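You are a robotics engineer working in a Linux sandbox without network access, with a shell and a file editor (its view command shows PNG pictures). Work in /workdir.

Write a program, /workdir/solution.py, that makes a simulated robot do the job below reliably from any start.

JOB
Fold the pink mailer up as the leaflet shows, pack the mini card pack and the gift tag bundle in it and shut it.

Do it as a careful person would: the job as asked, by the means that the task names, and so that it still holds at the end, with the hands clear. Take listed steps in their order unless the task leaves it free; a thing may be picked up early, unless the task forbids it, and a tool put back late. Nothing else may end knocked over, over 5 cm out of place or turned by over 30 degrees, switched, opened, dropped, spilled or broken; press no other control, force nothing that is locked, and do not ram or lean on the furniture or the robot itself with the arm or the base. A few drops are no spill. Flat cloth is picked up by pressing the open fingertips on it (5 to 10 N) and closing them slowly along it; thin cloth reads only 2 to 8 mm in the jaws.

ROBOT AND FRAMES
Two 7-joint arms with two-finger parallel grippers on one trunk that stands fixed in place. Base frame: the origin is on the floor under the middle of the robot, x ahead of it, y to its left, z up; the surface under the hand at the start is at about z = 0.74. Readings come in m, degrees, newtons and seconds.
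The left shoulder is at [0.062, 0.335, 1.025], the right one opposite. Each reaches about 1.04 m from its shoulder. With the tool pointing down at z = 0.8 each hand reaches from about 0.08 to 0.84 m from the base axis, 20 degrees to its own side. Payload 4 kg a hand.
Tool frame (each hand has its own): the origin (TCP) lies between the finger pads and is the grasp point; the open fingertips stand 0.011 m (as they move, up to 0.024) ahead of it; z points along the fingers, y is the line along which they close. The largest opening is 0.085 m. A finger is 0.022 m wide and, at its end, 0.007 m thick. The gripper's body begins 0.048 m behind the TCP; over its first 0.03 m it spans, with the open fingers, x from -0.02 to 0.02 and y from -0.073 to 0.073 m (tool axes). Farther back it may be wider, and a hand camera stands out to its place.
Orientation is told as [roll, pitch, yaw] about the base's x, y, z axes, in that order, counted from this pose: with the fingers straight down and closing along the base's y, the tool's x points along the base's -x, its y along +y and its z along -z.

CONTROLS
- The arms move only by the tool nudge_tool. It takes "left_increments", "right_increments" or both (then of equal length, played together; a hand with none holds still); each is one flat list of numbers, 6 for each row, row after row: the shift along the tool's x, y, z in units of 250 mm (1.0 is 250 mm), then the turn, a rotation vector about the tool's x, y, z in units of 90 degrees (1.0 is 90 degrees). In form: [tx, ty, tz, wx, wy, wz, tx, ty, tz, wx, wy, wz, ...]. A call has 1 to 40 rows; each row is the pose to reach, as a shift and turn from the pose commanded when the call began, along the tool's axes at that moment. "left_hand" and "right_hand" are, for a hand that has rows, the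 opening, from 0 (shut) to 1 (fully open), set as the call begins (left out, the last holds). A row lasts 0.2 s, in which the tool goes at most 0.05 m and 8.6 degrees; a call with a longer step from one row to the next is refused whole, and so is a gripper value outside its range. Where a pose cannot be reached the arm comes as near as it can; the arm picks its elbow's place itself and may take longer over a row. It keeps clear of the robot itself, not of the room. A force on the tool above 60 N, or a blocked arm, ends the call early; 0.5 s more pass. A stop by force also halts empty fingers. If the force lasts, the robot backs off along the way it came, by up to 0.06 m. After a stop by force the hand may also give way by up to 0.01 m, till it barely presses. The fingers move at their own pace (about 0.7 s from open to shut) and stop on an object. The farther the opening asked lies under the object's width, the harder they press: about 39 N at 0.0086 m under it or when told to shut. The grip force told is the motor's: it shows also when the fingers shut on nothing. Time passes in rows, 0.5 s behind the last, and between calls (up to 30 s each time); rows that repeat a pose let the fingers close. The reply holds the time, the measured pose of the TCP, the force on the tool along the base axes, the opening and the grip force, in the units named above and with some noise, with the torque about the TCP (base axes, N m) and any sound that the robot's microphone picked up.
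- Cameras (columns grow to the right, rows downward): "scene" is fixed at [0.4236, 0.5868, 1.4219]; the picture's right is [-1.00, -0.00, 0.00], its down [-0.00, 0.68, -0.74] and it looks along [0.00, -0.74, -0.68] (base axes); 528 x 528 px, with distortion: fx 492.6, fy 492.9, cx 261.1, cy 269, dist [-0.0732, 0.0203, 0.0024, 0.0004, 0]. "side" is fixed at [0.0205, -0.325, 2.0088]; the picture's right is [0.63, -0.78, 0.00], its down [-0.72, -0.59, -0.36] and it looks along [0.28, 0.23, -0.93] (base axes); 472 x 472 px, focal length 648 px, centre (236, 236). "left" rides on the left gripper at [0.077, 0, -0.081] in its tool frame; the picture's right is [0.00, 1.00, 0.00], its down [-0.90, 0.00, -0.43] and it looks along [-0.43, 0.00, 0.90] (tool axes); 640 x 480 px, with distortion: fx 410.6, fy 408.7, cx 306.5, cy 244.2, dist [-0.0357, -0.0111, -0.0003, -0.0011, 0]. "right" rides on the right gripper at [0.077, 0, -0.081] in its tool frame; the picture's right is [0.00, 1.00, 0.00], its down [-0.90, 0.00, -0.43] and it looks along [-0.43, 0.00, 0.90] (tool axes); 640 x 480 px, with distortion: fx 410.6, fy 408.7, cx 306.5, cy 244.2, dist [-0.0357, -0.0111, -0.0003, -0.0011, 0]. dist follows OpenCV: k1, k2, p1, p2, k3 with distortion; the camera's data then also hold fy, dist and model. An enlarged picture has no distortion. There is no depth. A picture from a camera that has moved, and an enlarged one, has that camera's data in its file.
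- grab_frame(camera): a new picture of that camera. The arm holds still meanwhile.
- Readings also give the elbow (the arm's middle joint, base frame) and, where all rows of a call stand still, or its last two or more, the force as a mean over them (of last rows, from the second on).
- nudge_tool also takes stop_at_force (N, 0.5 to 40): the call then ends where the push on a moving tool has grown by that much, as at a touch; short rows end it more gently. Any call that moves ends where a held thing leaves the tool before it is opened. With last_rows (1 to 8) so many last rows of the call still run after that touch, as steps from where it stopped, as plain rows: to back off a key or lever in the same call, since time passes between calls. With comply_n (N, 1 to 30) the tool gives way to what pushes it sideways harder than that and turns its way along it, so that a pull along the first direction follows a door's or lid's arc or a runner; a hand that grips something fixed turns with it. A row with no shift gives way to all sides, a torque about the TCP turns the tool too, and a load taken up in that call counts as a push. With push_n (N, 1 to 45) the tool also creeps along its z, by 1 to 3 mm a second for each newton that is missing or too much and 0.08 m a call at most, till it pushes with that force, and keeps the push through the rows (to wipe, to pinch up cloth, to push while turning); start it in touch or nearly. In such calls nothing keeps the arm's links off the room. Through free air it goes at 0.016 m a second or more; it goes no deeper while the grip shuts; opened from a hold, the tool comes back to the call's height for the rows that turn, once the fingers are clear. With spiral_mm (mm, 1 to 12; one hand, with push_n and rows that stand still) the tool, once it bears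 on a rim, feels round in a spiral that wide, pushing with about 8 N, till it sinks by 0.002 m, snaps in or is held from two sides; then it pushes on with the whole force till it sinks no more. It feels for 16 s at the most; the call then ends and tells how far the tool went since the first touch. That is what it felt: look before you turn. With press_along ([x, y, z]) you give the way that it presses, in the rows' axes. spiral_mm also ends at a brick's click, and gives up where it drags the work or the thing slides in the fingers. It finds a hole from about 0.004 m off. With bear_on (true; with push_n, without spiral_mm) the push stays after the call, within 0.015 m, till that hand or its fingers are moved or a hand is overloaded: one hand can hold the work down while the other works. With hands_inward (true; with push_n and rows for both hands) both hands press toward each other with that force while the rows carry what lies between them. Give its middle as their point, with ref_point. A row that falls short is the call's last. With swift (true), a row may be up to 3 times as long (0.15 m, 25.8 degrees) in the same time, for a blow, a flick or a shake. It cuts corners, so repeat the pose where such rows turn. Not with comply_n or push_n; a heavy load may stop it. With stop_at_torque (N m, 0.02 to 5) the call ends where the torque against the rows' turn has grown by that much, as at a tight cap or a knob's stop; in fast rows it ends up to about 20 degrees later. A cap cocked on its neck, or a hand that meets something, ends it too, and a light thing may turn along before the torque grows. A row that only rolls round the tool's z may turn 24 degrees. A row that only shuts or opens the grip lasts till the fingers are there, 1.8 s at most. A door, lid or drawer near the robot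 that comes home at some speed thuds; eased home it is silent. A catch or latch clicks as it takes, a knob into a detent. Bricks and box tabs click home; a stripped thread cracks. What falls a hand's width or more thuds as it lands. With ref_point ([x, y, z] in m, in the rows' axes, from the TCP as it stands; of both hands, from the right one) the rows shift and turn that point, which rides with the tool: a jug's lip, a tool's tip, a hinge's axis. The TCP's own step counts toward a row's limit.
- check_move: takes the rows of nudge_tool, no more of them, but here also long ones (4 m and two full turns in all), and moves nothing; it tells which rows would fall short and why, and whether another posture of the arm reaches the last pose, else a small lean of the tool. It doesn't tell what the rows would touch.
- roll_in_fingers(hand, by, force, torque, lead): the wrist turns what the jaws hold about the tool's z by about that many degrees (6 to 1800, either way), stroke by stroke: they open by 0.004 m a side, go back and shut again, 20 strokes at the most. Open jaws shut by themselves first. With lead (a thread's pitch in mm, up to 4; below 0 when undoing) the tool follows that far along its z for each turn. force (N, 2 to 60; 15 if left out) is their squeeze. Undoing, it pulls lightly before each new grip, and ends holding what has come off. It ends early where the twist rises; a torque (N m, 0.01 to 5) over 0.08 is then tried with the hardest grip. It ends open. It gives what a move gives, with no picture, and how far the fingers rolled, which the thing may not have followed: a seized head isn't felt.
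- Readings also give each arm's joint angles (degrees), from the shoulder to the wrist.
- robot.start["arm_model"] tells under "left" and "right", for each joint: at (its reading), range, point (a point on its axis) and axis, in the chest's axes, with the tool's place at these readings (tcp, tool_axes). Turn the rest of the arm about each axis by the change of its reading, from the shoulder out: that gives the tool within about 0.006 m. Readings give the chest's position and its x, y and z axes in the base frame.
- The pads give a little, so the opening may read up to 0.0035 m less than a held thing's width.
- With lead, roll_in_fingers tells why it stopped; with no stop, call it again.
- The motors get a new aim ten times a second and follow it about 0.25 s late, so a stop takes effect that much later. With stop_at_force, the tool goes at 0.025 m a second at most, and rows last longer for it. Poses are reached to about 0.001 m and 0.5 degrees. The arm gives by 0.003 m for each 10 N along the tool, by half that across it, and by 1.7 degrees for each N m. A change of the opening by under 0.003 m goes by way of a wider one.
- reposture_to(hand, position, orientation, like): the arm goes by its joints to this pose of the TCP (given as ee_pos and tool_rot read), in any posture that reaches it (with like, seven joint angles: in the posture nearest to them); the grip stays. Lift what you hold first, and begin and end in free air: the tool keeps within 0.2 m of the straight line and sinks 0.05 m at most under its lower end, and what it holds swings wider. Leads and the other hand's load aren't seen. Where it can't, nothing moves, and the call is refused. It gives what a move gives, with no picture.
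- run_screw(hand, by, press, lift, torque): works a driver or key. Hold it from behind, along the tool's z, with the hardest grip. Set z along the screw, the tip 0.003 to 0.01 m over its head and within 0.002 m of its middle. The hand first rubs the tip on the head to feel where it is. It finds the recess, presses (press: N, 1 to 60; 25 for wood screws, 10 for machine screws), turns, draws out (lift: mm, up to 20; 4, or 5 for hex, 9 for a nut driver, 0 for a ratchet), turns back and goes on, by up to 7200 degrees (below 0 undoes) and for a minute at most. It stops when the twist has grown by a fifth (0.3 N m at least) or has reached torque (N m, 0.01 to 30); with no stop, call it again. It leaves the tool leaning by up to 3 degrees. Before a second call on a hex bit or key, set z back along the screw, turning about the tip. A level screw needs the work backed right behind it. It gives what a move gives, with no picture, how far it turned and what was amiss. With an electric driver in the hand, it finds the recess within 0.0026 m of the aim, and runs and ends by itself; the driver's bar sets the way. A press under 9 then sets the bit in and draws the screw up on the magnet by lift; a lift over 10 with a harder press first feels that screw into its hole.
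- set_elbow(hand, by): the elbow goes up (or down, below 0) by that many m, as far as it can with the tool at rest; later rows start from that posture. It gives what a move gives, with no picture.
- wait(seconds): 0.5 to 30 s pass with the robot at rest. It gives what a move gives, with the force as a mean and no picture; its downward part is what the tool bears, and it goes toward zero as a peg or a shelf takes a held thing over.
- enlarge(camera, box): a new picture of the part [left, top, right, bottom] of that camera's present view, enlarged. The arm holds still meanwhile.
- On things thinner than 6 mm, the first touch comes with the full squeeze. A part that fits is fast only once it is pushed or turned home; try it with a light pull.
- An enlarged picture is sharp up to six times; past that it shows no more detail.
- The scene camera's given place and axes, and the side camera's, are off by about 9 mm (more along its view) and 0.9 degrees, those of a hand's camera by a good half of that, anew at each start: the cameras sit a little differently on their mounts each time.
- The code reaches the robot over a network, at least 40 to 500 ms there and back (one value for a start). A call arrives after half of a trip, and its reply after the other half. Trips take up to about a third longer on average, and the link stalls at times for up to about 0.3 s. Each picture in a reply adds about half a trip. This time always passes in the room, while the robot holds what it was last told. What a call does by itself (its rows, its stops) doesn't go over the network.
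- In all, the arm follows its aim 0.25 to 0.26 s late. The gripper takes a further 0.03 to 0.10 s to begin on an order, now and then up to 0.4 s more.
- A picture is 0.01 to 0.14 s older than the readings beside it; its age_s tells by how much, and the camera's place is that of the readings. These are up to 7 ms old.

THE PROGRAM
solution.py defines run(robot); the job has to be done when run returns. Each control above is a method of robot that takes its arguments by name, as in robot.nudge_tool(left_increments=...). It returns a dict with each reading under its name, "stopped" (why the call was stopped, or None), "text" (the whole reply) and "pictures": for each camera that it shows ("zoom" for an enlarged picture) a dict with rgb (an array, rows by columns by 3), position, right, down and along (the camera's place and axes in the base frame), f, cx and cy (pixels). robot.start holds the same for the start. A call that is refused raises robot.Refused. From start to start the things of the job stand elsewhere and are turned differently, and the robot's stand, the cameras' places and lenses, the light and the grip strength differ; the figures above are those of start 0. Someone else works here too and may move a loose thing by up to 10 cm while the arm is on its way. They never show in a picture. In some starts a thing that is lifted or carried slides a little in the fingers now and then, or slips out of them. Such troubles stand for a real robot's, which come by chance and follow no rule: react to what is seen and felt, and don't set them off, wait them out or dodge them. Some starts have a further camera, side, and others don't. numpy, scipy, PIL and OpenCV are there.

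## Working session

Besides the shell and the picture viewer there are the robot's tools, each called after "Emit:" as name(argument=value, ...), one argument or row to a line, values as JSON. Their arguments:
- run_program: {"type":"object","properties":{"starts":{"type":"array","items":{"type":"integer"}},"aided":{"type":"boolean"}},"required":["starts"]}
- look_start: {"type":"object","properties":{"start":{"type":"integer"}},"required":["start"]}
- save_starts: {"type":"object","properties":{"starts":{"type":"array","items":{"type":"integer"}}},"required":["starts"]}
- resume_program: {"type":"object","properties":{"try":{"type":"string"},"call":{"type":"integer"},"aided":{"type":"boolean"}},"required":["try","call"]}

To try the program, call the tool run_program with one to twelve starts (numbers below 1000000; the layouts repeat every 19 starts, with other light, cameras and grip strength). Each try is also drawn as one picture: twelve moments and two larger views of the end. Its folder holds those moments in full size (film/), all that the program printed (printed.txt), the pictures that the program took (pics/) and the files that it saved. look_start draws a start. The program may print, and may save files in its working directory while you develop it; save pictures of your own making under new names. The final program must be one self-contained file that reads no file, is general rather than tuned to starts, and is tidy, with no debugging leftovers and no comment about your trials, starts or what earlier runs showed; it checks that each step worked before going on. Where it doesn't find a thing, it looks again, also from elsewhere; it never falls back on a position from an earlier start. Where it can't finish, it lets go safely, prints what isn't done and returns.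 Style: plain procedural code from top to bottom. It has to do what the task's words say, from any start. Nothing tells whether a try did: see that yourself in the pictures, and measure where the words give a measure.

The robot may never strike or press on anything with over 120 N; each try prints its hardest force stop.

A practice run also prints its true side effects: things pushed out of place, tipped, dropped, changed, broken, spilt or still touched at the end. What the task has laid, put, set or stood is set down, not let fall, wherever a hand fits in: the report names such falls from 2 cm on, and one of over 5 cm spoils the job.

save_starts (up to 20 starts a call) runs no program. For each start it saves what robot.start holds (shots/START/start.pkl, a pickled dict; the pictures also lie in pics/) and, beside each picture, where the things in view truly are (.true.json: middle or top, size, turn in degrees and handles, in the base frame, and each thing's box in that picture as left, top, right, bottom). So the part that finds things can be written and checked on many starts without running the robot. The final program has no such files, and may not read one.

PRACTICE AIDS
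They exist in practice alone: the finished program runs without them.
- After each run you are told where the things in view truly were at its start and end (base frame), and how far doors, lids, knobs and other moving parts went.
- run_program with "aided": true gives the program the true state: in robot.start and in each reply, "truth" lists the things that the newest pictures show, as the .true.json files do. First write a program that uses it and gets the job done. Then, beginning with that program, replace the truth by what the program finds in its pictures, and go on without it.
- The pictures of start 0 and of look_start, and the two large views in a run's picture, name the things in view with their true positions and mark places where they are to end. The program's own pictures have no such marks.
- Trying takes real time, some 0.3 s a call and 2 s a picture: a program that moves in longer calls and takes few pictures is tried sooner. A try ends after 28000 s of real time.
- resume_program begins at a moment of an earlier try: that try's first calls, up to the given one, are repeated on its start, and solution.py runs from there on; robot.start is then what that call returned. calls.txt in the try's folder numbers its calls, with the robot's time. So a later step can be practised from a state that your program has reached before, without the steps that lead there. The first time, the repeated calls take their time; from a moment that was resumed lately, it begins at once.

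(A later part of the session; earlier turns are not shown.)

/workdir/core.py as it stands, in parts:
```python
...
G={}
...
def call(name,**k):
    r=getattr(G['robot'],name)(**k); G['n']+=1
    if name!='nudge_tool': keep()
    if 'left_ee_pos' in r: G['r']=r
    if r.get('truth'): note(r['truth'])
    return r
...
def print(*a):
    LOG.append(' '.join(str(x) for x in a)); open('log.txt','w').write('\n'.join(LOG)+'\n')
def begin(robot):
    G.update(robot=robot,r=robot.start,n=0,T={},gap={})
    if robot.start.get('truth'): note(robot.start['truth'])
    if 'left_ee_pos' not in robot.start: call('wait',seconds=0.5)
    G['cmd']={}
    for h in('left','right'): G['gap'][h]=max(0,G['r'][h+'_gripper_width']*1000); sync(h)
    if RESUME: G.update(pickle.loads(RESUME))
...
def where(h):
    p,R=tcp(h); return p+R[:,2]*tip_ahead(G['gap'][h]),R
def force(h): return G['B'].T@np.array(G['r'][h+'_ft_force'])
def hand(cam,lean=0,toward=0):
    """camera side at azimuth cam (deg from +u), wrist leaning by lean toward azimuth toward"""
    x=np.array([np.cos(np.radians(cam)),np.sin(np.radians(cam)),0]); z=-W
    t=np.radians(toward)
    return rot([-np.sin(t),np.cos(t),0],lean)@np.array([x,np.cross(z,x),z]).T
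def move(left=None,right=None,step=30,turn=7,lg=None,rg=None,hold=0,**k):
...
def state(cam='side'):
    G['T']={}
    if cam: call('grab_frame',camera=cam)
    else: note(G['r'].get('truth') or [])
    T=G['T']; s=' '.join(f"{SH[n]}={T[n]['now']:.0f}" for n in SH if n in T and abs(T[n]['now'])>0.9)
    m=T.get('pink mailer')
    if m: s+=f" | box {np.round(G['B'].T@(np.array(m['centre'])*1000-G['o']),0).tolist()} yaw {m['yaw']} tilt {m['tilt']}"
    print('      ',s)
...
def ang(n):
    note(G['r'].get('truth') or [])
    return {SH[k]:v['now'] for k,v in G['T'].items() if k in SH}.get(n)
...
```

View /workdir/v/b.png

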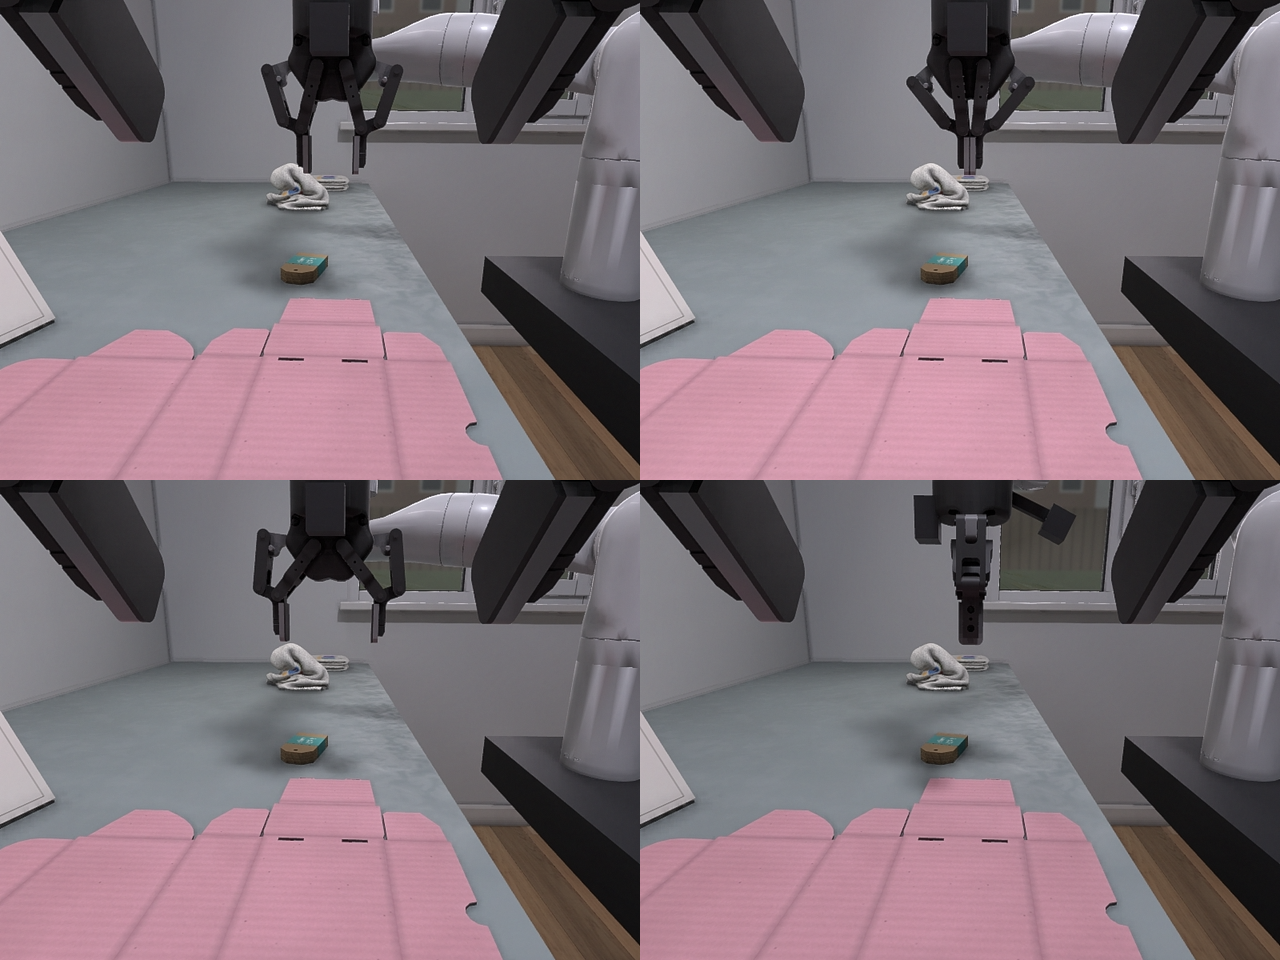

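```bash
cd /workdir && cat runs/018_start5/log.txt; head -30 runs/018_start5/calls.txt | cut -c1-150
```

```text
   frame 475.3 -41.5 -85.71
  3 6s press L[26.1 34.7 3.3] F[-3.6 -2.1 32.4] e[0.0 0.0 0.0] R[29.8 -127.8 5.0] F[-0.1 0.1 0.0] e[-0.2 0.1 -0.1]
        | box [1.0, 1.0, 1.0] yaw -86.0 tilt 0
   5 preload [  30.8 -112.8   -0.1] [ 0.3 -7.9  4.7] F -0.0 L [26.1 34.7  3.3] [-2.6 -2.4 32.4] g 0.0 19.9
   6 push [  30.7 -112.7   -0.1] [  1.1 -10.8   5. ] F -0.0 L [26.2 34.8  3.3] [-2.7 -1.9 32.4] g 0.0 20.2
   7 10 [  30.8 -112.     7.6] [  1.4 -11.1  -0.9] F 7.7 L [26.2 34.8  3.3] [-2.9 -1.9 32.7] g 0.0 20.3
   8 20 [  30.9 -109.5   17.3] [  1.8 -10.6  -0.5] F 17.3 L [26.2 35.   3.3] [-0.9 -0.2 31.6] g 0.0 20.1
   9 30 [  30.9 -105.1   27.9] [ 0.4 -9.1  0.6] F 28.2 L [26.3 35.1  3.4] [-1.8 -1.4 31.7] g 0.0 19.8
   10 45 [ 30.2 -90.8  42.5] [-0.5  0.2 -0.8] F 13.9 L [26.3 35.2  3.4] [-1.9 -0.8 33. ] g 0.0 21.9
   11 back [  29.7 -116.6   57.4] [ 0.6 -0.4  0.6] F 13.9 L [26.3 35.2  3.4] [-1.6 -1.4 32. ] g 0.0 21.9
   12 back [  29.7 -125.8   10.4] [-1.1 -0.1  1. ] F 13.9 L [26.3 35.2  3.4] [-1.  -1.4 32.3] g 0.0 21.8
   13 to 70 [ 30.4 -73.1  45.6] [0.2 0.7 0.9] F 13.9 L [26.3 35.2  3.4] [-1.7 -0.4 32.1] g 0.0 21.7
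   14    back [ 28.8 -97.3  23.7] [-0.1  0.6  1.6] F 13.9 L [26.3 35.2  3.4] [-1.1 -1.4 31.7] g 0.0 22.2
   15 to 90 [ 29.4 -56.2  48.7] [-0.1 -1.1 -0.4] F 13.9 L [26.3 35.2  3.4] [-2.1 -1.3 31.8] g 0.0 21.8
   16    back [ 31.1 -95.4  24.1] [-0.4 -0.9 -0.8] F 13.9 L [26.3 35.2  3.4] [-1.7 -1.7 32.6] g 0.0 21.6
   17 to 110 [ 31.1 -39.4  45.6] [ 0.5 -0.2 -0.1] F 13.9 L [26.3 35.2  3.4] [-1.2 -1.1 31.7] g 0.0 22.1
   18    back [ 29.6 -97.2  23.9] [ 0.2 -0.   0.1] F 13.9 L [26.3 35.2  3.4] [-1.8 -1.3 31.9] g 0.0 21.7
   19 to 130 [ 30.2 -24.4  39.2] [ 0.4 -1.2  1.2] F 13.9 L [26.4 35.2  3.4] [-1.5 -1.4 31.7] g 0.0 21.6
   20    back [ 30.5 -95.8  23. ] [0.5 1.6 0.6] F 13.9 L [26.4 35.2  3.4] [-1.6 -1.1 32.4] g 0.0 21.4
   21 to 150 [ 31.4 -12.9  28.1] [ 4.5 -3.3  5.4] F 13.9 L [26.3 35.5  3.4] [-2.2 -1.2 31. ] g 0.0 22.2
   22    back [ 29.7 -95.3  23.7] [-0.6 -0.3 -0.2] F 13.9 L [26.3 35.4  3.3] [-1.9 -0.8 33. ] g 0.0 21.7
   23 wait [ 29.7 -95.   23.8] [-0.1  0.5  0. ] F 13.9 L [26.3 35.5  3.3] [-1.7 -1.3 33.3] g 0.0 21.7
       F=14 | box [1.0, 1.0, 1.0] yaw -86.0 tilt 0
1 2.4 s nudge_tool
2 3.9 s nudge_tool
3 6.4 s nudge_tool
4 6.6 s grab_frame
5 8.7 s nudge_tool
6 9.8 s nudge_tool
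7 10.9 s nudge_tool
8 12.0 s nudge_tool
9 13.1 s nudge_tool
10 14.4 s nudge_tool
11 15.8 s nudge_tool
12 18.2 s nudge_tool
13 21.1 s nudge_tool
14 22.6 s nudge_tool
15 25.3 s nudge_tool
16 27.1 s nudge_tool
17 30.2 s nudge_tool
18 32.1 s nudge_tool
19 35.6 s nudge_tool
20 37.7 s nudge_tool
21 41.7 s nudge_tool
22 44.0 s nudge_tool
23 49.7 s wait
24 49.9 s grab_frame
```

```bash
cd /workdir && cat > e.py <<'EOF'
def run(robot):
    begin(robot)
    Rf=lambda b:hand(-90,b,-90); b=20
    def off(R): return R[:,0]*11
    def P(v,w,b): R=Rf(b); return (np.array([30,v,w])+off(R),R)
    def arc(a,r,t,b): a=np.radians(a); return P(-54-r*np.cos(a)-t*np.sin(a),1.4+r*np.sin(a)-t*np.cos(a),b)
    def sh(s): p,R=where('right'); print('  ',G['n'],s,np.round(p-off(R),1),np.round(force('right'),1),'F',ang('F'),'L',np.round(where('left')[0],1),np.round(force('left'),1))
    state()
    move(right=[P(-125,50,b),P(-125,9.5,b)],step=25,hold=1); sh('back')
    move(right=[P(-108,9.5,b)],step=8,hold=1); sh('under')
    a0=10
    for a in (30,50,70,90,100,110,120):
        move(right=[arc(x,52,1.4,b) for x in range(a0+10,a+1,10)],step=10,hold=3); sh(f'to {a}')
        a0=max(a-40,10)
        move(right=[arc(x,52,1.4,b) for x in range(a-10,a0-1,-10)],step=20,hold=1); sh('   back')
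    call('wait',seconds=5); sh('wait')
    call('wait',seconds=10); sh('wait')
    state()
EOF
ls -d runs/018_*; sed -i "s#glob.glob('/workdir/runs/%03d_\*'%int(sys.argv\[1\]))\[0\]#glob.glob('/workdir/runs/'+(sys.argv[1] if '_' in sys.argv[1] else '%03d_*'%int(sys.argv[1])))[0]#" mk; ./mk 018_start5 11
```

```text
runs/018_start24
runs/018_start5
/workdir/runs/018_start5
```

Emit:
resume_program(
  try="runs/018_start5",
  call=11,
  aided=true,
)

```text
start 5: the program ran to its end; ended at 65 s after 20 calls; force stops 0; side effects: card mailer is still touched; card mailer front is still touched; picture: runs/019_start5/film.png
truly, at the start (base frame, m): pink mailer middle [0.475, -0.041, 0.741], turned -86.0 degrees; mini card pack middle [0.557, 0.264, 0.749], turned -24.0 degrees; pink mailer inside top [0.479, -0.041, 0.743], turned -86.0 degrees; gift tag bundle middle [0.515, -0.371, 0.749], turned 172.0 degrees; pink mailer left inner wall middle [0.462, 0.141, 0.741], turned to 0.0 degrees (shut 90.0, open 0.0); pink mailer left wall top middle [0.464, 0.109, 0.741], turned to 0.0 degrees (shut 90.0, open 0.0); pink mailer right front ear middle [0.402, -0.156, 0.741], turned to -0.0 degrees (shut 90.0, open 0.0); pink mailer left outer wall middle [0.466, 0.076, 0.741], turned to -0.0 degrees (shut 90.0, open 0.0); pink mailer right wall top middle [0.487, -0.192, 0.741], turned to 0.0 degrees (shut 90.0, open 0.0); pink mailer right outer wall middle [0.484, -0.159, 0.741], turned to -0.0 degrees (shut 90.0, open 0.0); pink mailer right inner wall middle [0.489, -0.224, 0.741], turned to 0.0 degrees (shut 90.0, open 0.0); pink mailer left front ear middle [0.385, 0.061, 0.741], turned to -0.0 degrees (shut 90.0, open 0.0); pink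 mailer left back ear middle [0.549, 0.073, 0.741], turned to 0.0 degrees (shut 90.0, open 0.0); pink mailer front wall middle [0.392, -0.048, 0.741], turned to 0.0 degrees (shut 90.0, open 0.0); pink mailer right back ear middle [0.565, -0.144, 0.741], turned to 0.0 degrees (shut 90.0, open 0.0); pink mailer back wall middle [0.559, -0.035, 0.741], turned to -0.0 degrees (shut 90.0, open 0.0)
truly, at the end (base frame, m): pink mailer middle [0.477, -0.042, 0.741], turned -86.0 degrees; mini card pack middle [0.557, 0.264, 0.749], turned -24.0 degrees; pink mailer inside top [0.481, -0.042, 0.743], turned -86.0 degrees; gift tag bundle middle [0.515, -0.371, 0.749], turned 172.0 degrees; pink mailer front wall middle [0.417, -0.047, 0.77], turned to 78.6 degrees (shut 90.0, open 0.0); pink mailer back wall middle [0.56, -0.036, 0.741], turned to 0.0 degrees (shut 90.0, open 0.0); pink mailer right front ear middle [0.426, -0.155, 0.769], turned to 0.0 degrees (shut 90.0, open 0.0); pink mailer right back ear middle [0.567, -0.144, 0.742], turned to 0.0 degrees (shut 90.0, open 0.0); pink mailer right outer wall middle [0.486, -0.16, 0.742], turned to 0.0 degrees (shut 90.0, open 0.0); pink mailer left back ear middle [0.55, 0.072, 0.742], turned to 0.0 degrees (shut 90.0, open 0.0); pink mailer lid middle [0.642, -0.029, 0.742], turned to -0.0 degrees (shut 90.0, open 0.0); pink mailer left outer wall middle [0.467, 0.075, 0.742], turned to 0.0 degrees (shut 90.0, open 0.0); pink mailer right wall top middle [0.488, -0.193, 0.742], turned to -0.0 degrees (shut 90.0, open 0.0); pink mailer left front ear middle [0.409, 0.061, 0.769], turned to -0.0 degrees (shut 90.0, open 0.0); pink mailer right lid wing middle [0.65, -0.128, 0.742], turned to 0.0 degrees (shut 90.0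, open 0.0); pink mailer left wall top middle [0.465, 0.108, 0.742], turned to -0.0 degrees (shut 90.0, open 0.0)
truly, parts that move: pink mailer left inner wall turns from 90 (shut) to 0 (open) degrees: 0 at the start, 0 to 0 on the way, 0 at the end; pink mailer left wall top turns from 90 (shut) to 0 (open) degrees: 0 at the start, 0 to 0 on the way, -0 at the end; pink mailer right front ear turns from 90 (shut) to 0 (open) degrees: -0 at the start, -0 to -0 on the way, 0 at the end; pink mailer left outer wall turns from 90 (shut) to 0 (open) degrees: -0 at the start, -0 to -0 on the way, 0 at the end; pink mailer right wall top turns from 90 (shut) to 0 (open) degrees: 0 at the start, 0 to 0 on the way, -0 at the end; pink mailer right outer wall turns from 90 (shut) to 0 (open) degrees: -0 at the start, -0 to -0 on the way, 0 at the end; pink mailer right inner wall turns from 90 (shut) to 0 (open) degrees: 0 at the start, 0 to 0 on the way, 0 at the end; pink mailer left front ear turns from 90 (shut) to 0 (open) degrees: -0 at the start, -0 to -0 on the way, -0 at the end
```

```bash
cd /workdir && ./lg
```

```text
01:48:26
runs/019_start5
       F=14 | box [1.0, 1.0, 1.0] yaw -86.0 tilt 0
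   13 back [  29.6 -125.9    9.7] [ 1.1 -0.1  0.1] F 13.9 L [26.1 35.3  3.2] [-1.9 -1.9 33.1]
   14 under [  30.1 -108.6    9.4] [ 0.6 -0.4 -0.4] F 14.1 L [26.1 35.3  3.2] [-1.4 -1.6 33.1]
   15 to 30 [  29.7 -102.3   24.7] [ 1.8 -3.7 -1.4] F 30.5 L [26.2 35.4  3.2] [-1.7 -1.  32.3]
   16    back [  29.9 -106.4    8.9] [-0.  -1.7 -0.3] F 17.3 L [26.2 35.4  3.2] [-0.5 -1.3 31.5]
   17 to 50 [ 31.8 -89.7  39.7] [-0.  -3.  -2.3] F 49.9 L [26.2 35.4  3.2] [-1.6 -0.8 32.6]
   18    back [  29.6 -105.     8.8] [0.7 0.1 0.4] F 22.9 L [26.2 35.4  3.2] [-1.5  0.2 31.3]
   19 to 70 [ 30.1 -74.9  49.6] [ 0.1 -3.4  0. ] F 67.3 L [26.2 35.4  3.2] [-1.  -0.6 32.7]
   20    back [ 29.3 -99.6  25.7] [-0.1  0.2  0.7] F 34.2 L [26.2 35.4  3.2] [-1.3 -1.3 31.9]
   21 to 90 [ 30.4 -56.4  53. ] [ 0.  -3.4  0.4] F 87.5 L [26.2 35.5  3.2] [-1.  -0.4 33. ]
   22    back [ 30.  -89.4  39.2] [-0.1  0.9 -0.8] F 50.1 L [26.2 35.5  3.2] [-1.4 -0.5 32.3]
   23 to 100 [ 29.8 -47.5  53.2] [ 0.6 -2.5  0.6] F 97.2 L [26.2 35.5  3.2] [-2.5  0.3 32.5]
   24    back [ 30.  -81.   45.4] [ 0.2 -0.6 -0.8] F 60.3 L [26.2 35.5  3.2] [-0.8 -1.2 33.1]
   25 to 110 [ 29.7 -38.3  50.8] [-0.7 -3.5  0.4] F 107.7 L [26.2 35.5  3.2] [-3.  -0.5 33.2]
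   26    back [ 30.3 -73.8  49.3] [-0.5 -0.6  0.1] F 68.1 L [26.2 35.5  3.2] [-1.3 -1.1 32.4]
   27 to 120 [ 29.7 -29.2  46.2] [ 1.4 -3.1  1.3] F 119.1 L [26.3 35.5  3.2] [-1.6 -0.8 31.3]
   28    back [ 29.1 -64.2  51.5] [-0.7 -0.4  0.1] F 78.6 L [26.3 35.5  3.2] [-1.  -0.9 31.9]
   29 wait [ 29.5 -64.1  51.3] [ 0.  -0.9 -0.8] F 78.6 L [26.3 35.6  3.2] [-1.5 -1.2 32.5]
   30 wait [ 29.5 -64.1  51.3] [0.2 0.5 0. ] F 78.6 L [26.3 35.6  3.2] [-1.8 -1.2 32.1]
       F=79 | box [1.0, 2.0, 1.0] yaw -86.0 tilt 0
```

```bash
cd /workdir && cat > e.py <<'EOF'
def run(robot):
    begin(robot)
    Rf=lambda b:hand(-90,b,-90); b=20
    def off(R): return R[:,0]*11
    def P(v,w,b): R=Rf(b); return (np.array([30,v,w])+off(R),R)
    def arc(a,r,t,b): a=np.radians(a); return P(-54-r*np.cos(a)-t*np.sin(a),1.4+r*np.sin(a)-t*np.cos(a),b)
    def sh(s): p,R=where('right'); print('  ',G['n'],s,np.round(p-off(R),1),np.round(force('right'),1),'F',ang('F'),'L',np.round(where('left')[0],1),np.round(force('left'),1))
    state()
    move(right=[arc(x,52,1.4,b) for x in (70,60,50,40)],step=20,hold=1); sh('   back')
    call('wait',seconds=5); sh('wait')
    for a,t in ((120,0),(120,10),(135,0),(150,0),(150,10)):
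        move(right=[arc(x,52,1.4,b) for x in range(60,a+1,15)],step=15,hold=2); sh(f'to {a}')
        if t: call('wait',seconds=t); sh('held')
        move(right=[arc(x,52,1.4,b) for x in range(a-15,44,-15)],step=20,hold=1); sh('   back')
    call('wait',seconds=10); sh('wait')
    state()
EOF
./mk 019_start5 28
```

```text
/workdir/runs/019_start5
```

Emit:
resume_program(
  try="runs/019_start5",
  call=28,
  aided=true,
)

```text
start 5: the program ran to its end; ended at 110 s after 17 calls; force stops 0; side effects: card mailer is still touched; picture: runs/020_start5/film.png
truly, at the start (base frame, m): pink mailer middle [0.475, -0.041, 0.741], turned -86.0 degrees; mini card pack middle [0.557, 0.264, 0.749], turned -24.0 degrees; pink mailer inside top [0.479, -0.041, 0.743], turned -86.0 degrees; gift tag bundle middle [0.515, -0.371, 0.749], turned 172.0 degrees; pink mailer left inner wall middle [0.462, 0.141, 0.741], turned to 0.0 degrees (shut 90.0, open 0.0); pink mailer left wall top middle [0.464, 0.109, 0.741], turned to 0.0 degrees (shut 90.0, open 0.0); pink mailer right front ear middle [0.402, -0.156, 0.741], turned to -0.0 degrees (shut 90.0, open 0.0); pink mailer left outer wall middle [0.466, 0.076, 0.741], turned to -0.0 degrees (shut 90.0, open 0.0); pink mailer right wall top middle [0.487, -0.192, 0.741], turned to 0.0 degrees (shut 90.0, open 0.0); pink mailer right outer wall middle [0.484, -0.159, 0.741], turned to -0.0 degrees (shut 90.0, open 0.0); pink mailer right inner wall middle [0.489, -0.224, 0.741], turned to 0.0 degrees (shut 90.0, open 0.0); pink mailer left front ear middle [0.385, 0.061, 0.741], turned to -0.0 degrees (shut 90.0, open 0.0); pink mailer left back ear middle [0.549, 0.073, 0.741], turned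 to 0.0 degrees (shut 90.0, open 0.0); pink mailer front wall middle [0.392, -0.048, 0.741], turned to 0.0 degrees (shut 90.0, open 0.0); pink mailer right back ear middle [0.565, -0.144, 0.741], turned to 0.0 degrees (shut 90.0, open 0.0); pink mailer back wall middle [0.559, -0.035, 0.741], turned to -0.0 degrees (shut 90.0, open 0.0)
truly, at the end (base frame, m): pink mailer middle [0.477, -0.042, 0.741], turned -86.0 degrees; mini card pack middle [0.557, 0.264, 0.749], turned -24.0 degrees; pink mailer inside top [0.481, -0.042, 0.743], turned -86.0 degrees; gift tag bundle middle [0.515, -0.371, 0.749], turned 172.0 degrees; pink mailer back wall middle [0.56, -0.036, 0.741], turned to 0.0 degrees (shut 90.0, open 0.0); pink mailer front wall middle [0.421, -0.047, 0.771], turned to 86.4 degrees (shut 90.0, open 0.0); pink mailer right front ear middle [0.426, -0.155, 0.769], turned to -10.4 degrees (shut 90.0, open 0.0); pink mailer right back ear middle [0.567, -0.144, 0.742], turned to 0.1 degrees (shut 90.0, open 0.0); pink mailer right outer wall middle [0.486, -0.16, 0.742], turned to 0.1 degrees (shut 90.0, open 0.0); pink mailer left back ear middle [0.55, 0.073, 0.742], turned to 0.0 degrees (shut 90.0, open 0.0); pink mailer lid middle [0.642, -0.029, 0.742], turned to -0.0 degrees (shut 90.0, open 0.0); pink mailer left outer wall middle [0.468, 0.075, 0.742], turned to 0.0 degrees (shut 90.0, open 0.0); pink mailer right wall top middle [0.489, -0.193, 0.742], turned to -0.0 degrees (shut 90.0, open 0.0); pink mailer left front ear middle [0.409, 0.061, 0.769], turned to -10.4 degrees (shut 90.0, open 0.0); pink mailer right lid wing middle [0.65, -0.127, 0.742], turned to 0.0 degrees (shut 90.0, open 0.0); pink mailer left wall top middle [0.465,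 0.108, 0.742], turned to -0.0 degrees (shut 90.0, open 0.0)
truly, parts that move: pink mailer left inner wall turns from 90 (shut) to 0 (open) degrees: 0 at the start, 0 to 0 on the way, 0 at the end; pink mailer left wall top turns from 90 (shut) to 0 (open) degrees: 0 at the start, 0 to 0 on the way, -0 at the end; pink mailer right front ear turns from 90 (shut) to 0 (open) degrees: -0 at the start, -25.2 to -0 on the way, -10.4 at the end; pink mailer left outer wall turns from 90 (shut) to 0 (open) degrees: -0 at the start, -0 to -0 on the way, 0 at the end; pink mailer right wall top turns from 90 (shut) to 0 (open) degrees: 0 at the start, 0 to 0 on the way, -0 at the end; pink mailer right outer wall turns from 90 (shut) to 0 (open) degrees: -0 at the start, -0 to 0.1 on the way, 0.1 at the end; pink mailer right inner wall turns from 90 (shut) to 0 (open) degrees: 0 at the start, 0 to 0 on the way, -0 at the end; pink mailer left front ear turns from 90 (shut) to 0 (open) degrees: -0 at the start, -25.2 to -0 on the way, -10.4 at the end
```

```bash
cd /workdir && ./lg
```

```text
01:53:10
runs/020_start5
       F=79 | box [1.0, 2.0, 1.0] yaw -86.0 tilt 0
   30    back [ 30.  -94.4  33.1] [0.1 0.5 0.7] F 61.6 L [26.3 35.6  3.2] [-1.7 -1.5 32.8]
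   31 wait [ 30.  -94.3  33.1] [ 0.7  0.4 -0.7] F 61.6 L [26.3 35.6  3.2] [-1.7 -1.  32.5]
   32 to 120 [ 28.8 -29.   46.1] [-1.9 -2.7  0. ] F 119.4 L [26.3 35.6  3.2] [-1.6 -0.7 32.2]
   33    back [ 29.4 -90.7  36.4] [ 0.3 -0.4  0.2] F 64.5 L [26.3 35.6  3.2] [-2.  -0.8 31.9]
   34 to 120 [ 29.4 -29.6  47. ] [-1.  -1.9  1.4] F 118.3 L [26.3 35.6  3.2] [-1.3 -1.2 32.3]
   35 held [ 29.5 -29.6  47. ] [-0.2 -1.9  2.1] F 118.2 L [26.3 35.6  3.2] [-1.  -1.2 32.4]
   36    back [ 29.1 -90.9  36.5] [0.  0.3 0.4] F 69.2 L [26.3 35.7  3.2] [-1.1 -0.8 32. ]
   37 to 135 [ 30.2 -18.2  39.2] [ 1.4 -3.4  2.3] F 133.7 L [26.3 35.7  3.3] [-0.5 -1.2 31.7]
   38    back [ 30.9 -92.2  37. ] [ 0.1 -0.5 -0.3] F 73.2 L [26.4 35.7  3.2] [-0.7 -0.1 32.9]
   39 to 150 [ 29.5 -12.8  32.9] [  3.5 -10.4  13.1] F 142.8 L [26.3 35.7  3.5] [-2.5  0.4 30.6]
   40    back [ 31.  -91.2  36.3] [-0.1 -0.2 -0.1] F 77.9 L [26.4 35.8  3.3] [-1.4 -0.3 32.3]
   41 to 150 [ 29.8 -13.   32.1] [  3.4 -10.3  11.6] F 143.3 L [26.3 35.8  3.4] [-3.   0.  30.4]
   42 held [ 30.3 -11.2  30.9] [ 3.1 -6.3  7.4] F 145.5 L [26.4 36.   3.4] [-3.6  1.2 31.7]
   43    back [ 30.1 -91.   37.3] [-0.2 -0.2 -0.3] F 86.4 L [26.3 36.2  3.2] [-1.   0.9 31.3]
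   44 wait [ 30.  -90.8  37.4] [ 0.5 -0.2 -0.5] F 86.4 L [26.3 36.1  3.2] [-1.5  0.2 31.6]
       F=86 Lfe=-10 Rfe=-10 | box [1.0, 2.0, 1.0] yaw -86.0 tilt 0
```

```bash
cd /workdir && cat > e.py <<'EOF'
def run(robot):
    begin(robot)
    Rf=lambda b:hand(-90,b,-90); b=20
    def off(R): return R[:,0]*11
    def P(v,w,b): R=Rf(b); return (np.array([30,v,w])+off(R),R)
    def arc(a,r,t,b): a=np.radians(a); return P(-54-r*np.cos(a)-t*np.sin(a),1.4+r*np.sin(a)-t*np.cos(a),b)
    def sh(s): p,R=where('right'); print('  ',G['n'],s,np.round(p-off(R),1),np.round(force('right'),1),'F',ang('F'),ang('Rfe'))
    state()
    for a,t in ((135,0),(135,20),(135,0),(135,0),(135,0),(135,30)):
        move(right=[arc(x,52,1.4,b) for x in range(75,a+1,15)],step=25,hold=1); sh(f'to {a}')
        if t: call('wait',seconds=t); sh('held')
        move(right=[arc(x,52,1.4,b) for x in range(a-15,59,-15)],step=25); sh('   back')
EOF
./mk 019_start5 28
```

```text
/workdir/runs/019_start5
```

Emit:
resume_program(
  try="runs/019_start5",
  call=28,
  aided=true,
)

```text
start 5: the program ran to its end; ended at 121 s after 15 calls; force stops 0; side effects: card mailer is still touched; picture: runs/021_start5/film.png
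truly, at the start (base frame, m): pink mailer middle [0.475, -0.041, 0.741], turned -86.0 degrees; mini card pack middle [0.557, 0.264, 0.749], turned -24.0 degrees; pink mailer inside top [0.479, -0.041, 0.743], turned -86.0 degrees; gift tag bundle middle [0.515, -0.371, 0.749], turned 172.0 degrees; pink mailer left inner wall middle [0.462, 0.141, 0.741], turned to 0.0 degrees (shut 90.0, open 0.0); pink mailer left wall top middle [0.464, 0.109, 0.741], turned to 0.0 degrees (shut 90.0, open 0.0); pink mailer right front ear middle [0.402, -0.156, 0.741], turned to -0.0 degrees (shut 90.0, open 0.0); pink mailer left outer wall middle [0.466, 0.076, 0.741], turned to -0.0 degrees (shut 90.0, open 0.0); pink mailer right wall top middle [0.487, -0.192, 0.741], turned to 0.0 degrees (shut 90.0, open 0.0); pink mailer right outer wall middle [0.484, -0.159, 0.741], turned to -0.0 degrees (shut 90.0, open 0.0); pink mailer right inner wall middle [0.489, -0.224, 0.741], turned to 0.0 degrees (shut 90.0, open 0.0); pink mailer left front ear middle [0.385, 0.061, 0.741], turned to -0.0 degrees (shut 90.0, open 0.0); pink mailer left back ear middle [0.549, 0.073, 0.741], turned to 0.0 degrees (shut 90.0, open 0.0); pink mailer front wall middle [0.392, -0.048, 0.741], turned to 0.0 degrees (shut 90.0, open 0.0); pink mailer right back ear middle [0.565, -0.144, 0.741], turned to 0.0 degrees (shut 90.0, open 0.0); pink mailer back wall middle [0.559, -0.035, 0.741], turned to -0.0 degrees (shut 90.0, open 0.0)
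truly, at the end (base frame, m): pink mailer middle [0.477, -0.042, 0.741], turned -86.0 degrees; mini card pack middle [0.557, 0.264, 0.749], turned -24.0 degrees; pink mailer inside top [0.481, -0.042, 0.743], turned -86.0 degrees; gift tag bundle middle [0.515, -0.371, 0.749], turned 172.0 degrees; pink mailer back wall middle [0.56, -0.036, 0.741], turned to 0.0 degrees (shut 90.0, open 0.0); pink mailer front wall middle [0.418, -0.047, 0.77], turned to 80.4 degrees (shut 90.0, open 0.0); pink mailer right front ear middle [0.426, -0.155, 0.769], turned to -1.3 degrees (shut 90.0, open 0.0); pink mailer right back ear middle [0.567, -0.144, 0.742], turned to 0.1 degrees (shut 90.0, open 0.0); pink mailer right outer wall middle [0.486, -0.16, 0.742], turned to 0.1 degrees (shut 90.0, open 0.0); pink mailer left back ear middle [0.55, 0.072, 0.742], turned to 0.0 degrees (shut 90.0, open 0.0); pink mailer lid middle [0.642, -0.029, 0.742], turned to -0.0 degrees (shut 90.0, open 0.0); pink mailer left outer wall middle [0.468, 0.075, 0.742], turned to 0.0 degrees (shut 90.0, open 0.0); pink mailer right wall top middle [0.489, -0.193, 0.742], turned to -0.0 degrees (shut 90.0, open 0.0); pink mailer left front ear middle [0.409, 0.061, 0.769], turned to -1.3 degrees (shut 90.0, open 0.0); pink mailer right lid wing middle [0.65, -0.128, 0.742], turned to 0.0 degrees (shut 90.0, open 0.0); pink mailer left wall top middle [0.465, 0.108, 0.742], turned to -0.0 degrees (shut 90.0, open 0.0)
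truly, parts that move: pink mailer left inner wall turns from 90 (shut) to 0 (open) degrees: 0 at the start, 0 to 0 on the way, 0 at the end; pink mailer left wall top turns from 90 (shut) to 0 (open) degrees: 0 at the start, 0 to 0 on the way, -0 at the end; pink mailer right front ear turns from 90 (shut) to 0 (open) degrees: -0 at the start, -1.8 to -0 on the way, -1.3 at the end; pink mailer left outer wall turns from 90 (shut) to 0 (open) degrees: -0 at the start, -0 to -0 on the way, 0 at the end; pink mailer right wall top turns from 90 (shut) to 0 (open) degrees: 0 at the start, 0 to 0 on the way, -0 at the end; pink mailer right outer wall turns from 90 (shut) to 0 (open) degrees: -0 at the start, -0 to 0.1 on the way, 0.1 at the end; pink mailer right inner wall turns from 90 (shut) to 0 (open) degrees: 0 at the start, 0 to 0 on the way, -0 at the end; pink mailer left front ear turns from 90 (shut) to 0 (open) degrees: -0 at the start, -1.8 to -0 on the way, -1.3 at the end
```

```bash
cd /workdir && ./lg
```

```text
01:57:24
runs/021_start5
       F=79 | box [1.0, 2.0, 1.0] yaw -86.0 tilt 0
   30 to 135 [ 29.8 -19.   39.4] [ 0.9 -3.5  2.7] F 133.1 0.0
   31    back [ 29.1 -80.8  44.4] [-0.6 -0.6 -0.2] F 67.8 0.0
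   32 to 135 [ 28.5 -18.   38.8] [ 2.1 -5.8  3.2] F 134.5 -0.4
   33 held [ 29.  -17.   38.4] [ 2.4 -1.8  1.9] F 135.3 -1.8
   34    back [ 30.1 -81.1  45.7] [-1.3 -0.2  0. ] F 80.4 -1.4
   35 to 135 [ 29.2 -17.8  38.6] [ 1.5 -3.4  2.3] F 134.5 -1.4
   36    back [ 30.7 -81.1  45.5] [0.1 0.2 0.3] F 80.4 -1.4
   37 to 135 [ 30.1 -18.3  39. ] [ 0.8 -3.4  2.4] F 133.7 -1.4
   38    back [ 29.8 -81.2  45. ] [-1.   1.2  0.3] F 80.4 -1.4
   39 to 135 [ 30.7 -17.2  38.6] [ 0.8 -2.   1.9] F 134.9 -1.4
   40    back [ 29.7 -80.6  44.3] [ 0.4  0.5 -0.7] F 80.4 -1.4
   41 to 135 [ 30.2 -17.9  38.9] [-0.6 -2.6  1.2] F 134.4 -1.4
   42 held [ 30.2 -17.8  39.3] [ 1.2 -2.   2.4] F 134.0 -1.3
   43    back [ 30.6 -81.3  45.1] [-0.  -0.1 -0.2] F 80.4 -1.3
```

```bash
cd /workdir && python3 -c "
import json,glob,numpy as np
for s in list(range(19))+[23,24,42,43]:
    T={}
    for f in glob.glob(f'shots/{s}/pics/*.true.json'):
        for t in json.load(open(f))['things']: T[t['name']]=t
    o=''
    for n in T:
        if n.startswith('pink mailer '): continue
        t=T[n]; o+=f\" | {n.split()[-1][:6]} {[int(1000*x) for x in t['centre'][:2]]} {t.get('yaw'):.0f}\"
    print(s,o)
"
python3 -c "
from PIL import Image
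W=Image.new('RGB',(5*380,4*380))
for s in range(19): W.paste(Image.open(f'/workdir/shots/{s}/pics/000_side.png').resize((380,380)),(s%5*380,s//5*380))
W.save('/workdir/v/a.png')"
```

```text
0  | mailer [383, -100] -101 | pack [458, 218] 52 | bundle [439, -390] 19 | leafle [765, -33] -98
1  | mailer [524, 319] -173 | pack [457, 490] 171 | bundle [380, -281] 75
2  | mailer [487, 86] -74 | pack [656, 430] 143 | bundle [491, -330] -11
3  | mailer [478, -97] -58 | pack [358, 314] -133 | bundle [460, -333] -111
4  | mailer [426, -69] -92 | pack [501, 256] -29 | bundle [458, -375] 75
5  | mailer [475, -41] -86 | pack [557, 264] -24 | bundle [515, -371] 172
6  | mailer [567, 46] 148 | pack [531, 316] -36 | bundle [650, -243] -145
7  | mailer [454, -117] 3 | pack [352, 236] -10 | bundle [465, -330] 97
8  | mailer [487, 4] 133 | pack [381, 270] 111 | bundle [418, -365] -138
9  | mailer [461, 29] 13 | pack [355, 383] 106 | bundle [387, -393] 55
10  | mailer [324, 105] -96 | pack [433, 405] -173 | bundle [411, -187] 10
11  | mailer [505, 97] 149 | pack [395, 356] 141 | bundle [436, -348] -179
12  | mailer [477, 78] -144 | pack [354, 305] 1 | bundle [346, -356] -63
13  | mailer [479, 88] 160 | pack [445, 397] 89 | bundle [320, -332] 44
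14  | mailer [376, 62] -47 | pack [318, 267] -64 | bundle [291, -229] -22 | leafle [763, -67] -94
15  | mailer [472, 24] -123 | pack [534, 474] -36 | bundle [512, -295] -110
16  | mailer [369, 12] -112 | pack [339, 274] 179 | bundle [440, -302] 82
17  | mailer [441, 99] -145 | pack [451, 423] -107 | bundle [373, -347] -68
18  | mailer [384, 65] -111 | pack [426, 482] -18 | bundle [531, -264] -99
23  | mailer [426, -69] -92 | pack [500, 256] -29 | bundle [458, -375] 75
24  | mailer [475, -41] -86 | pack [557, 264] -24 | bundle [515, -371] 172
42  | mailer [426, -69] -92 | pack [501, 256] -29 | bundle [458, -375] 75
43  | mailer [475, -41] -86 | pack [557, 264] -24 | bundle [515, -371] 172
```

View /workdir/v/a.png

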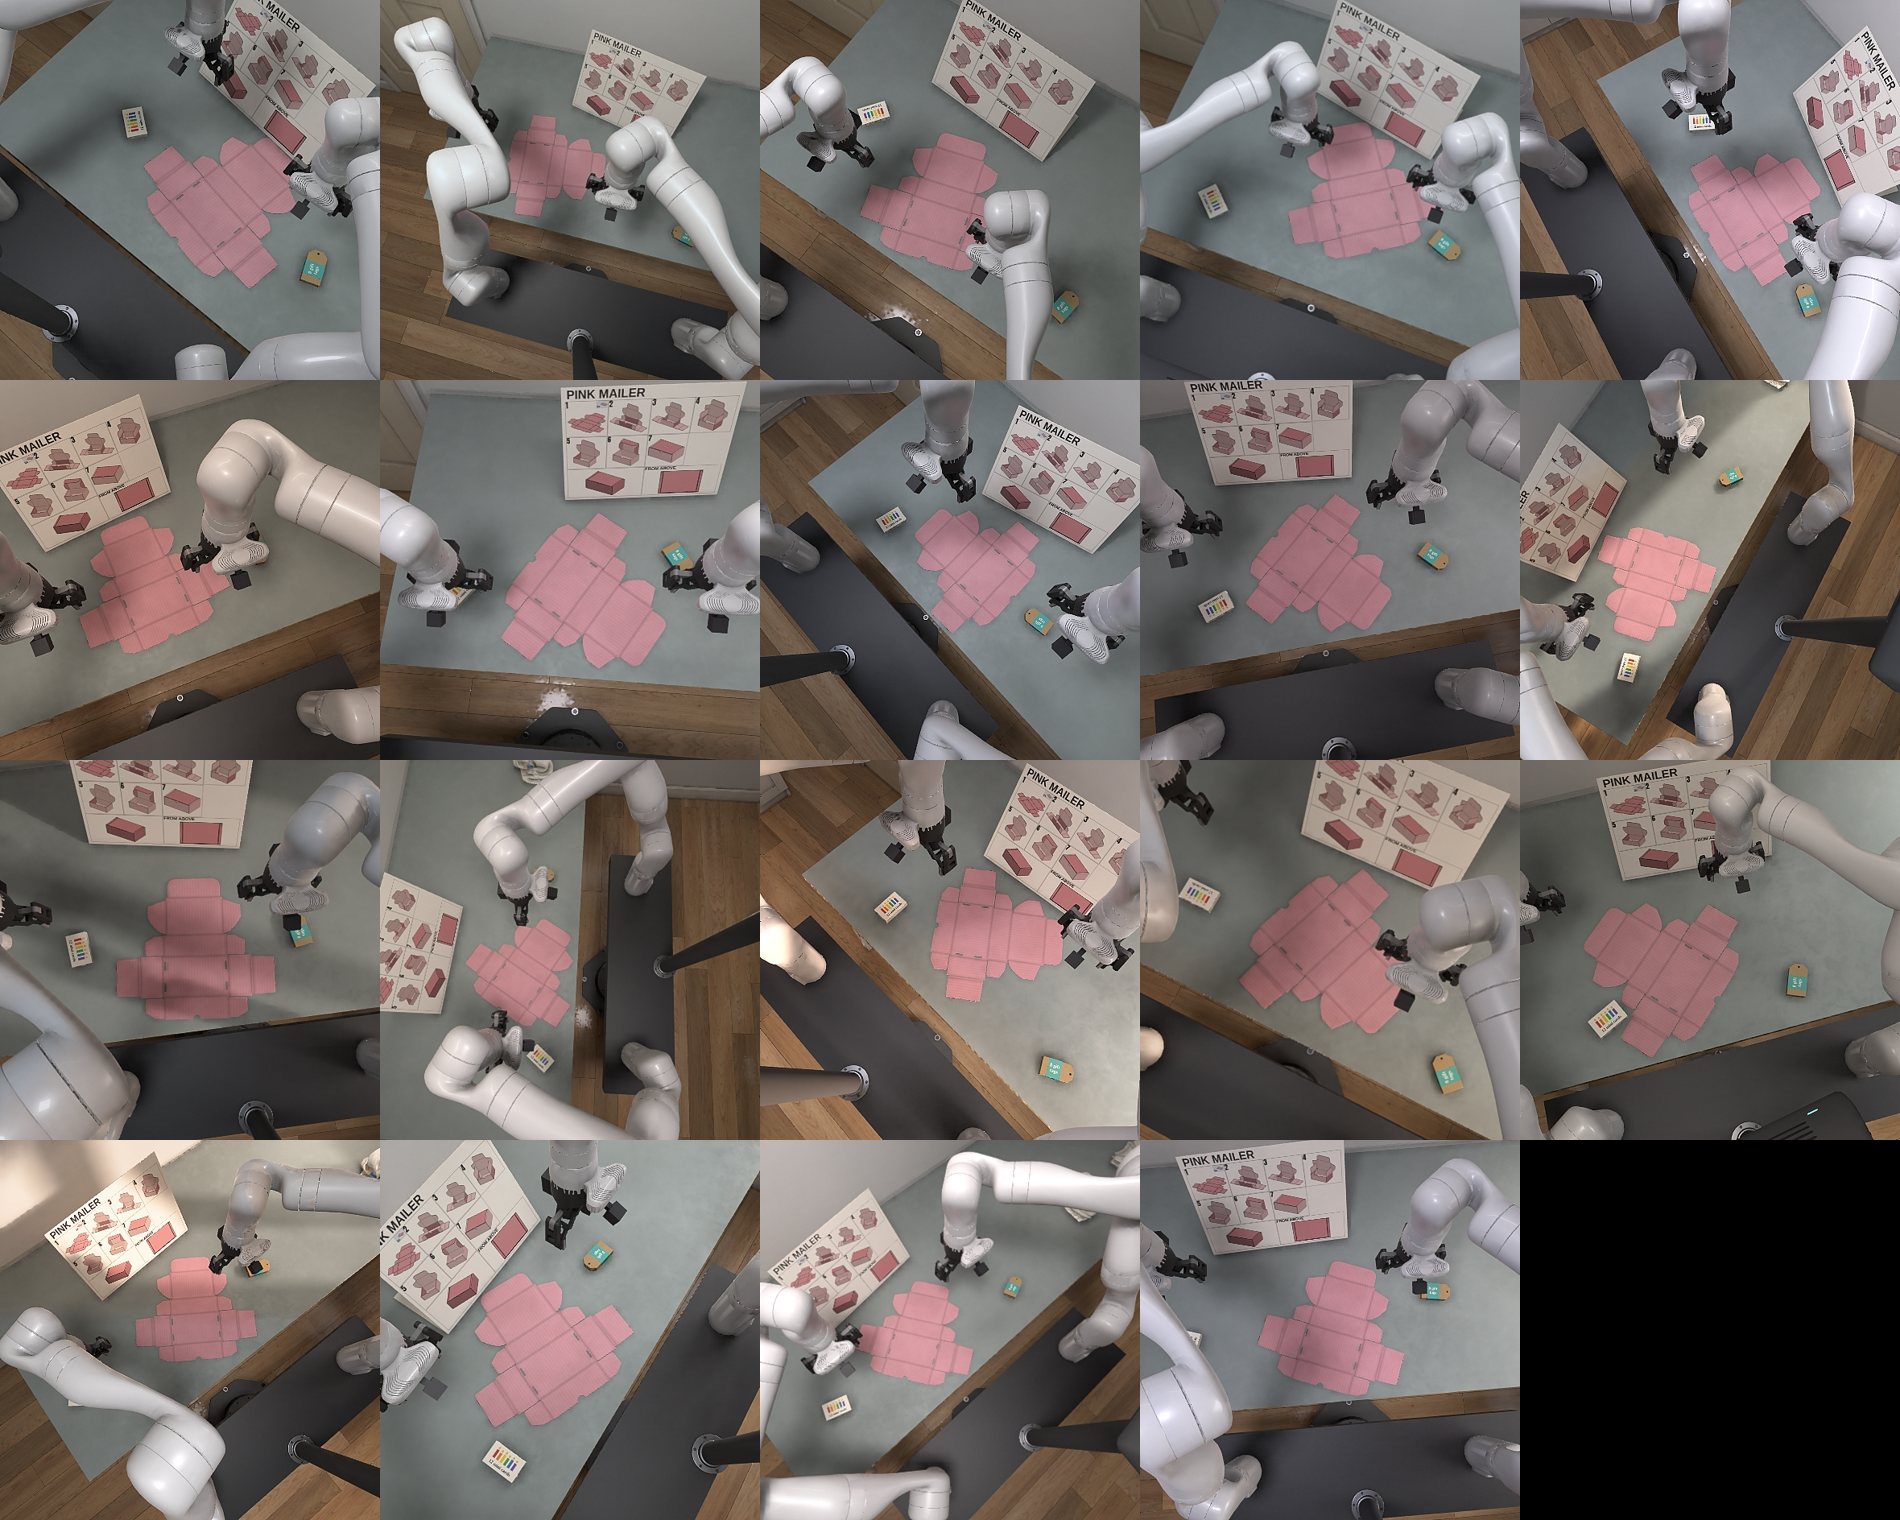

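```bash
cd /workdir && cat > t3.py <<'EOF'
import pickle,numpy as np,cv2
def proj(c,P):
    d=P-np.array(c['position']); z=d@np.array(c['along']); x=d@np.array(c['right'])/z; y=d@np.array(c['down'])/z
    if 'dist' in c and c['dist'] is not None:
        k1,k2,p1,p2,k3=c['dist']; r2=x*x+y*y; f=1+k1*r2+k2*r2*r2+k3*r2**3
        x,y=x*f+2*p1*x*y+p2*(r2+2*x*x),y*f+p1*(r2+2*y*y)+2*p2*x*y
    return np.stack([c['cx']+c['f']*x,c['cy']+c.get('fy',c['f'])*y],-1)
if __name__=='__main__':
  xs=np.arange(1.0,0.1,-0.003); ys=np.arange(0.7,-0.5,-0.003)
  P=np.stack(np.broadcast_arrays(xs[:,None],ys[None,:],0.74),-1)
  W=np.zeros((4*len(xs),5*len(ys),3),np.uint8)
  for s in range(19):
    c=pickle.load(open(f'shots/{s}/start.pkl','rb'))['pictures']['side']
    m=proj(c,P).astype('f4'); im=cv2.remap(np.array(c['rgb'],'u1'),m[...,0],m[...,1],1)
    for x in np.arange(0.2,1,0.1):
        r=int(round((1-x)/0.003)); im[r,::3]=(255,255,0); cv2.putText(im,f'{x:.1f}',(0,r-2),0,0.35,(255,255,0))
    im[::3,int(0.7/0.003)]=(255,255,0); cv2.putText(im,str(s),(360,20),0,0.6,(0,255,255),2)
    W[s//5*len(xs):(s//5+1)*len(xs),s%5*len(ys):(s%5+1)*len(ys)]=im
  cv2.imwrite('v/a.png',W[...,::-1])
EOF
python3 t3.py
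```

```text
(no output)
```

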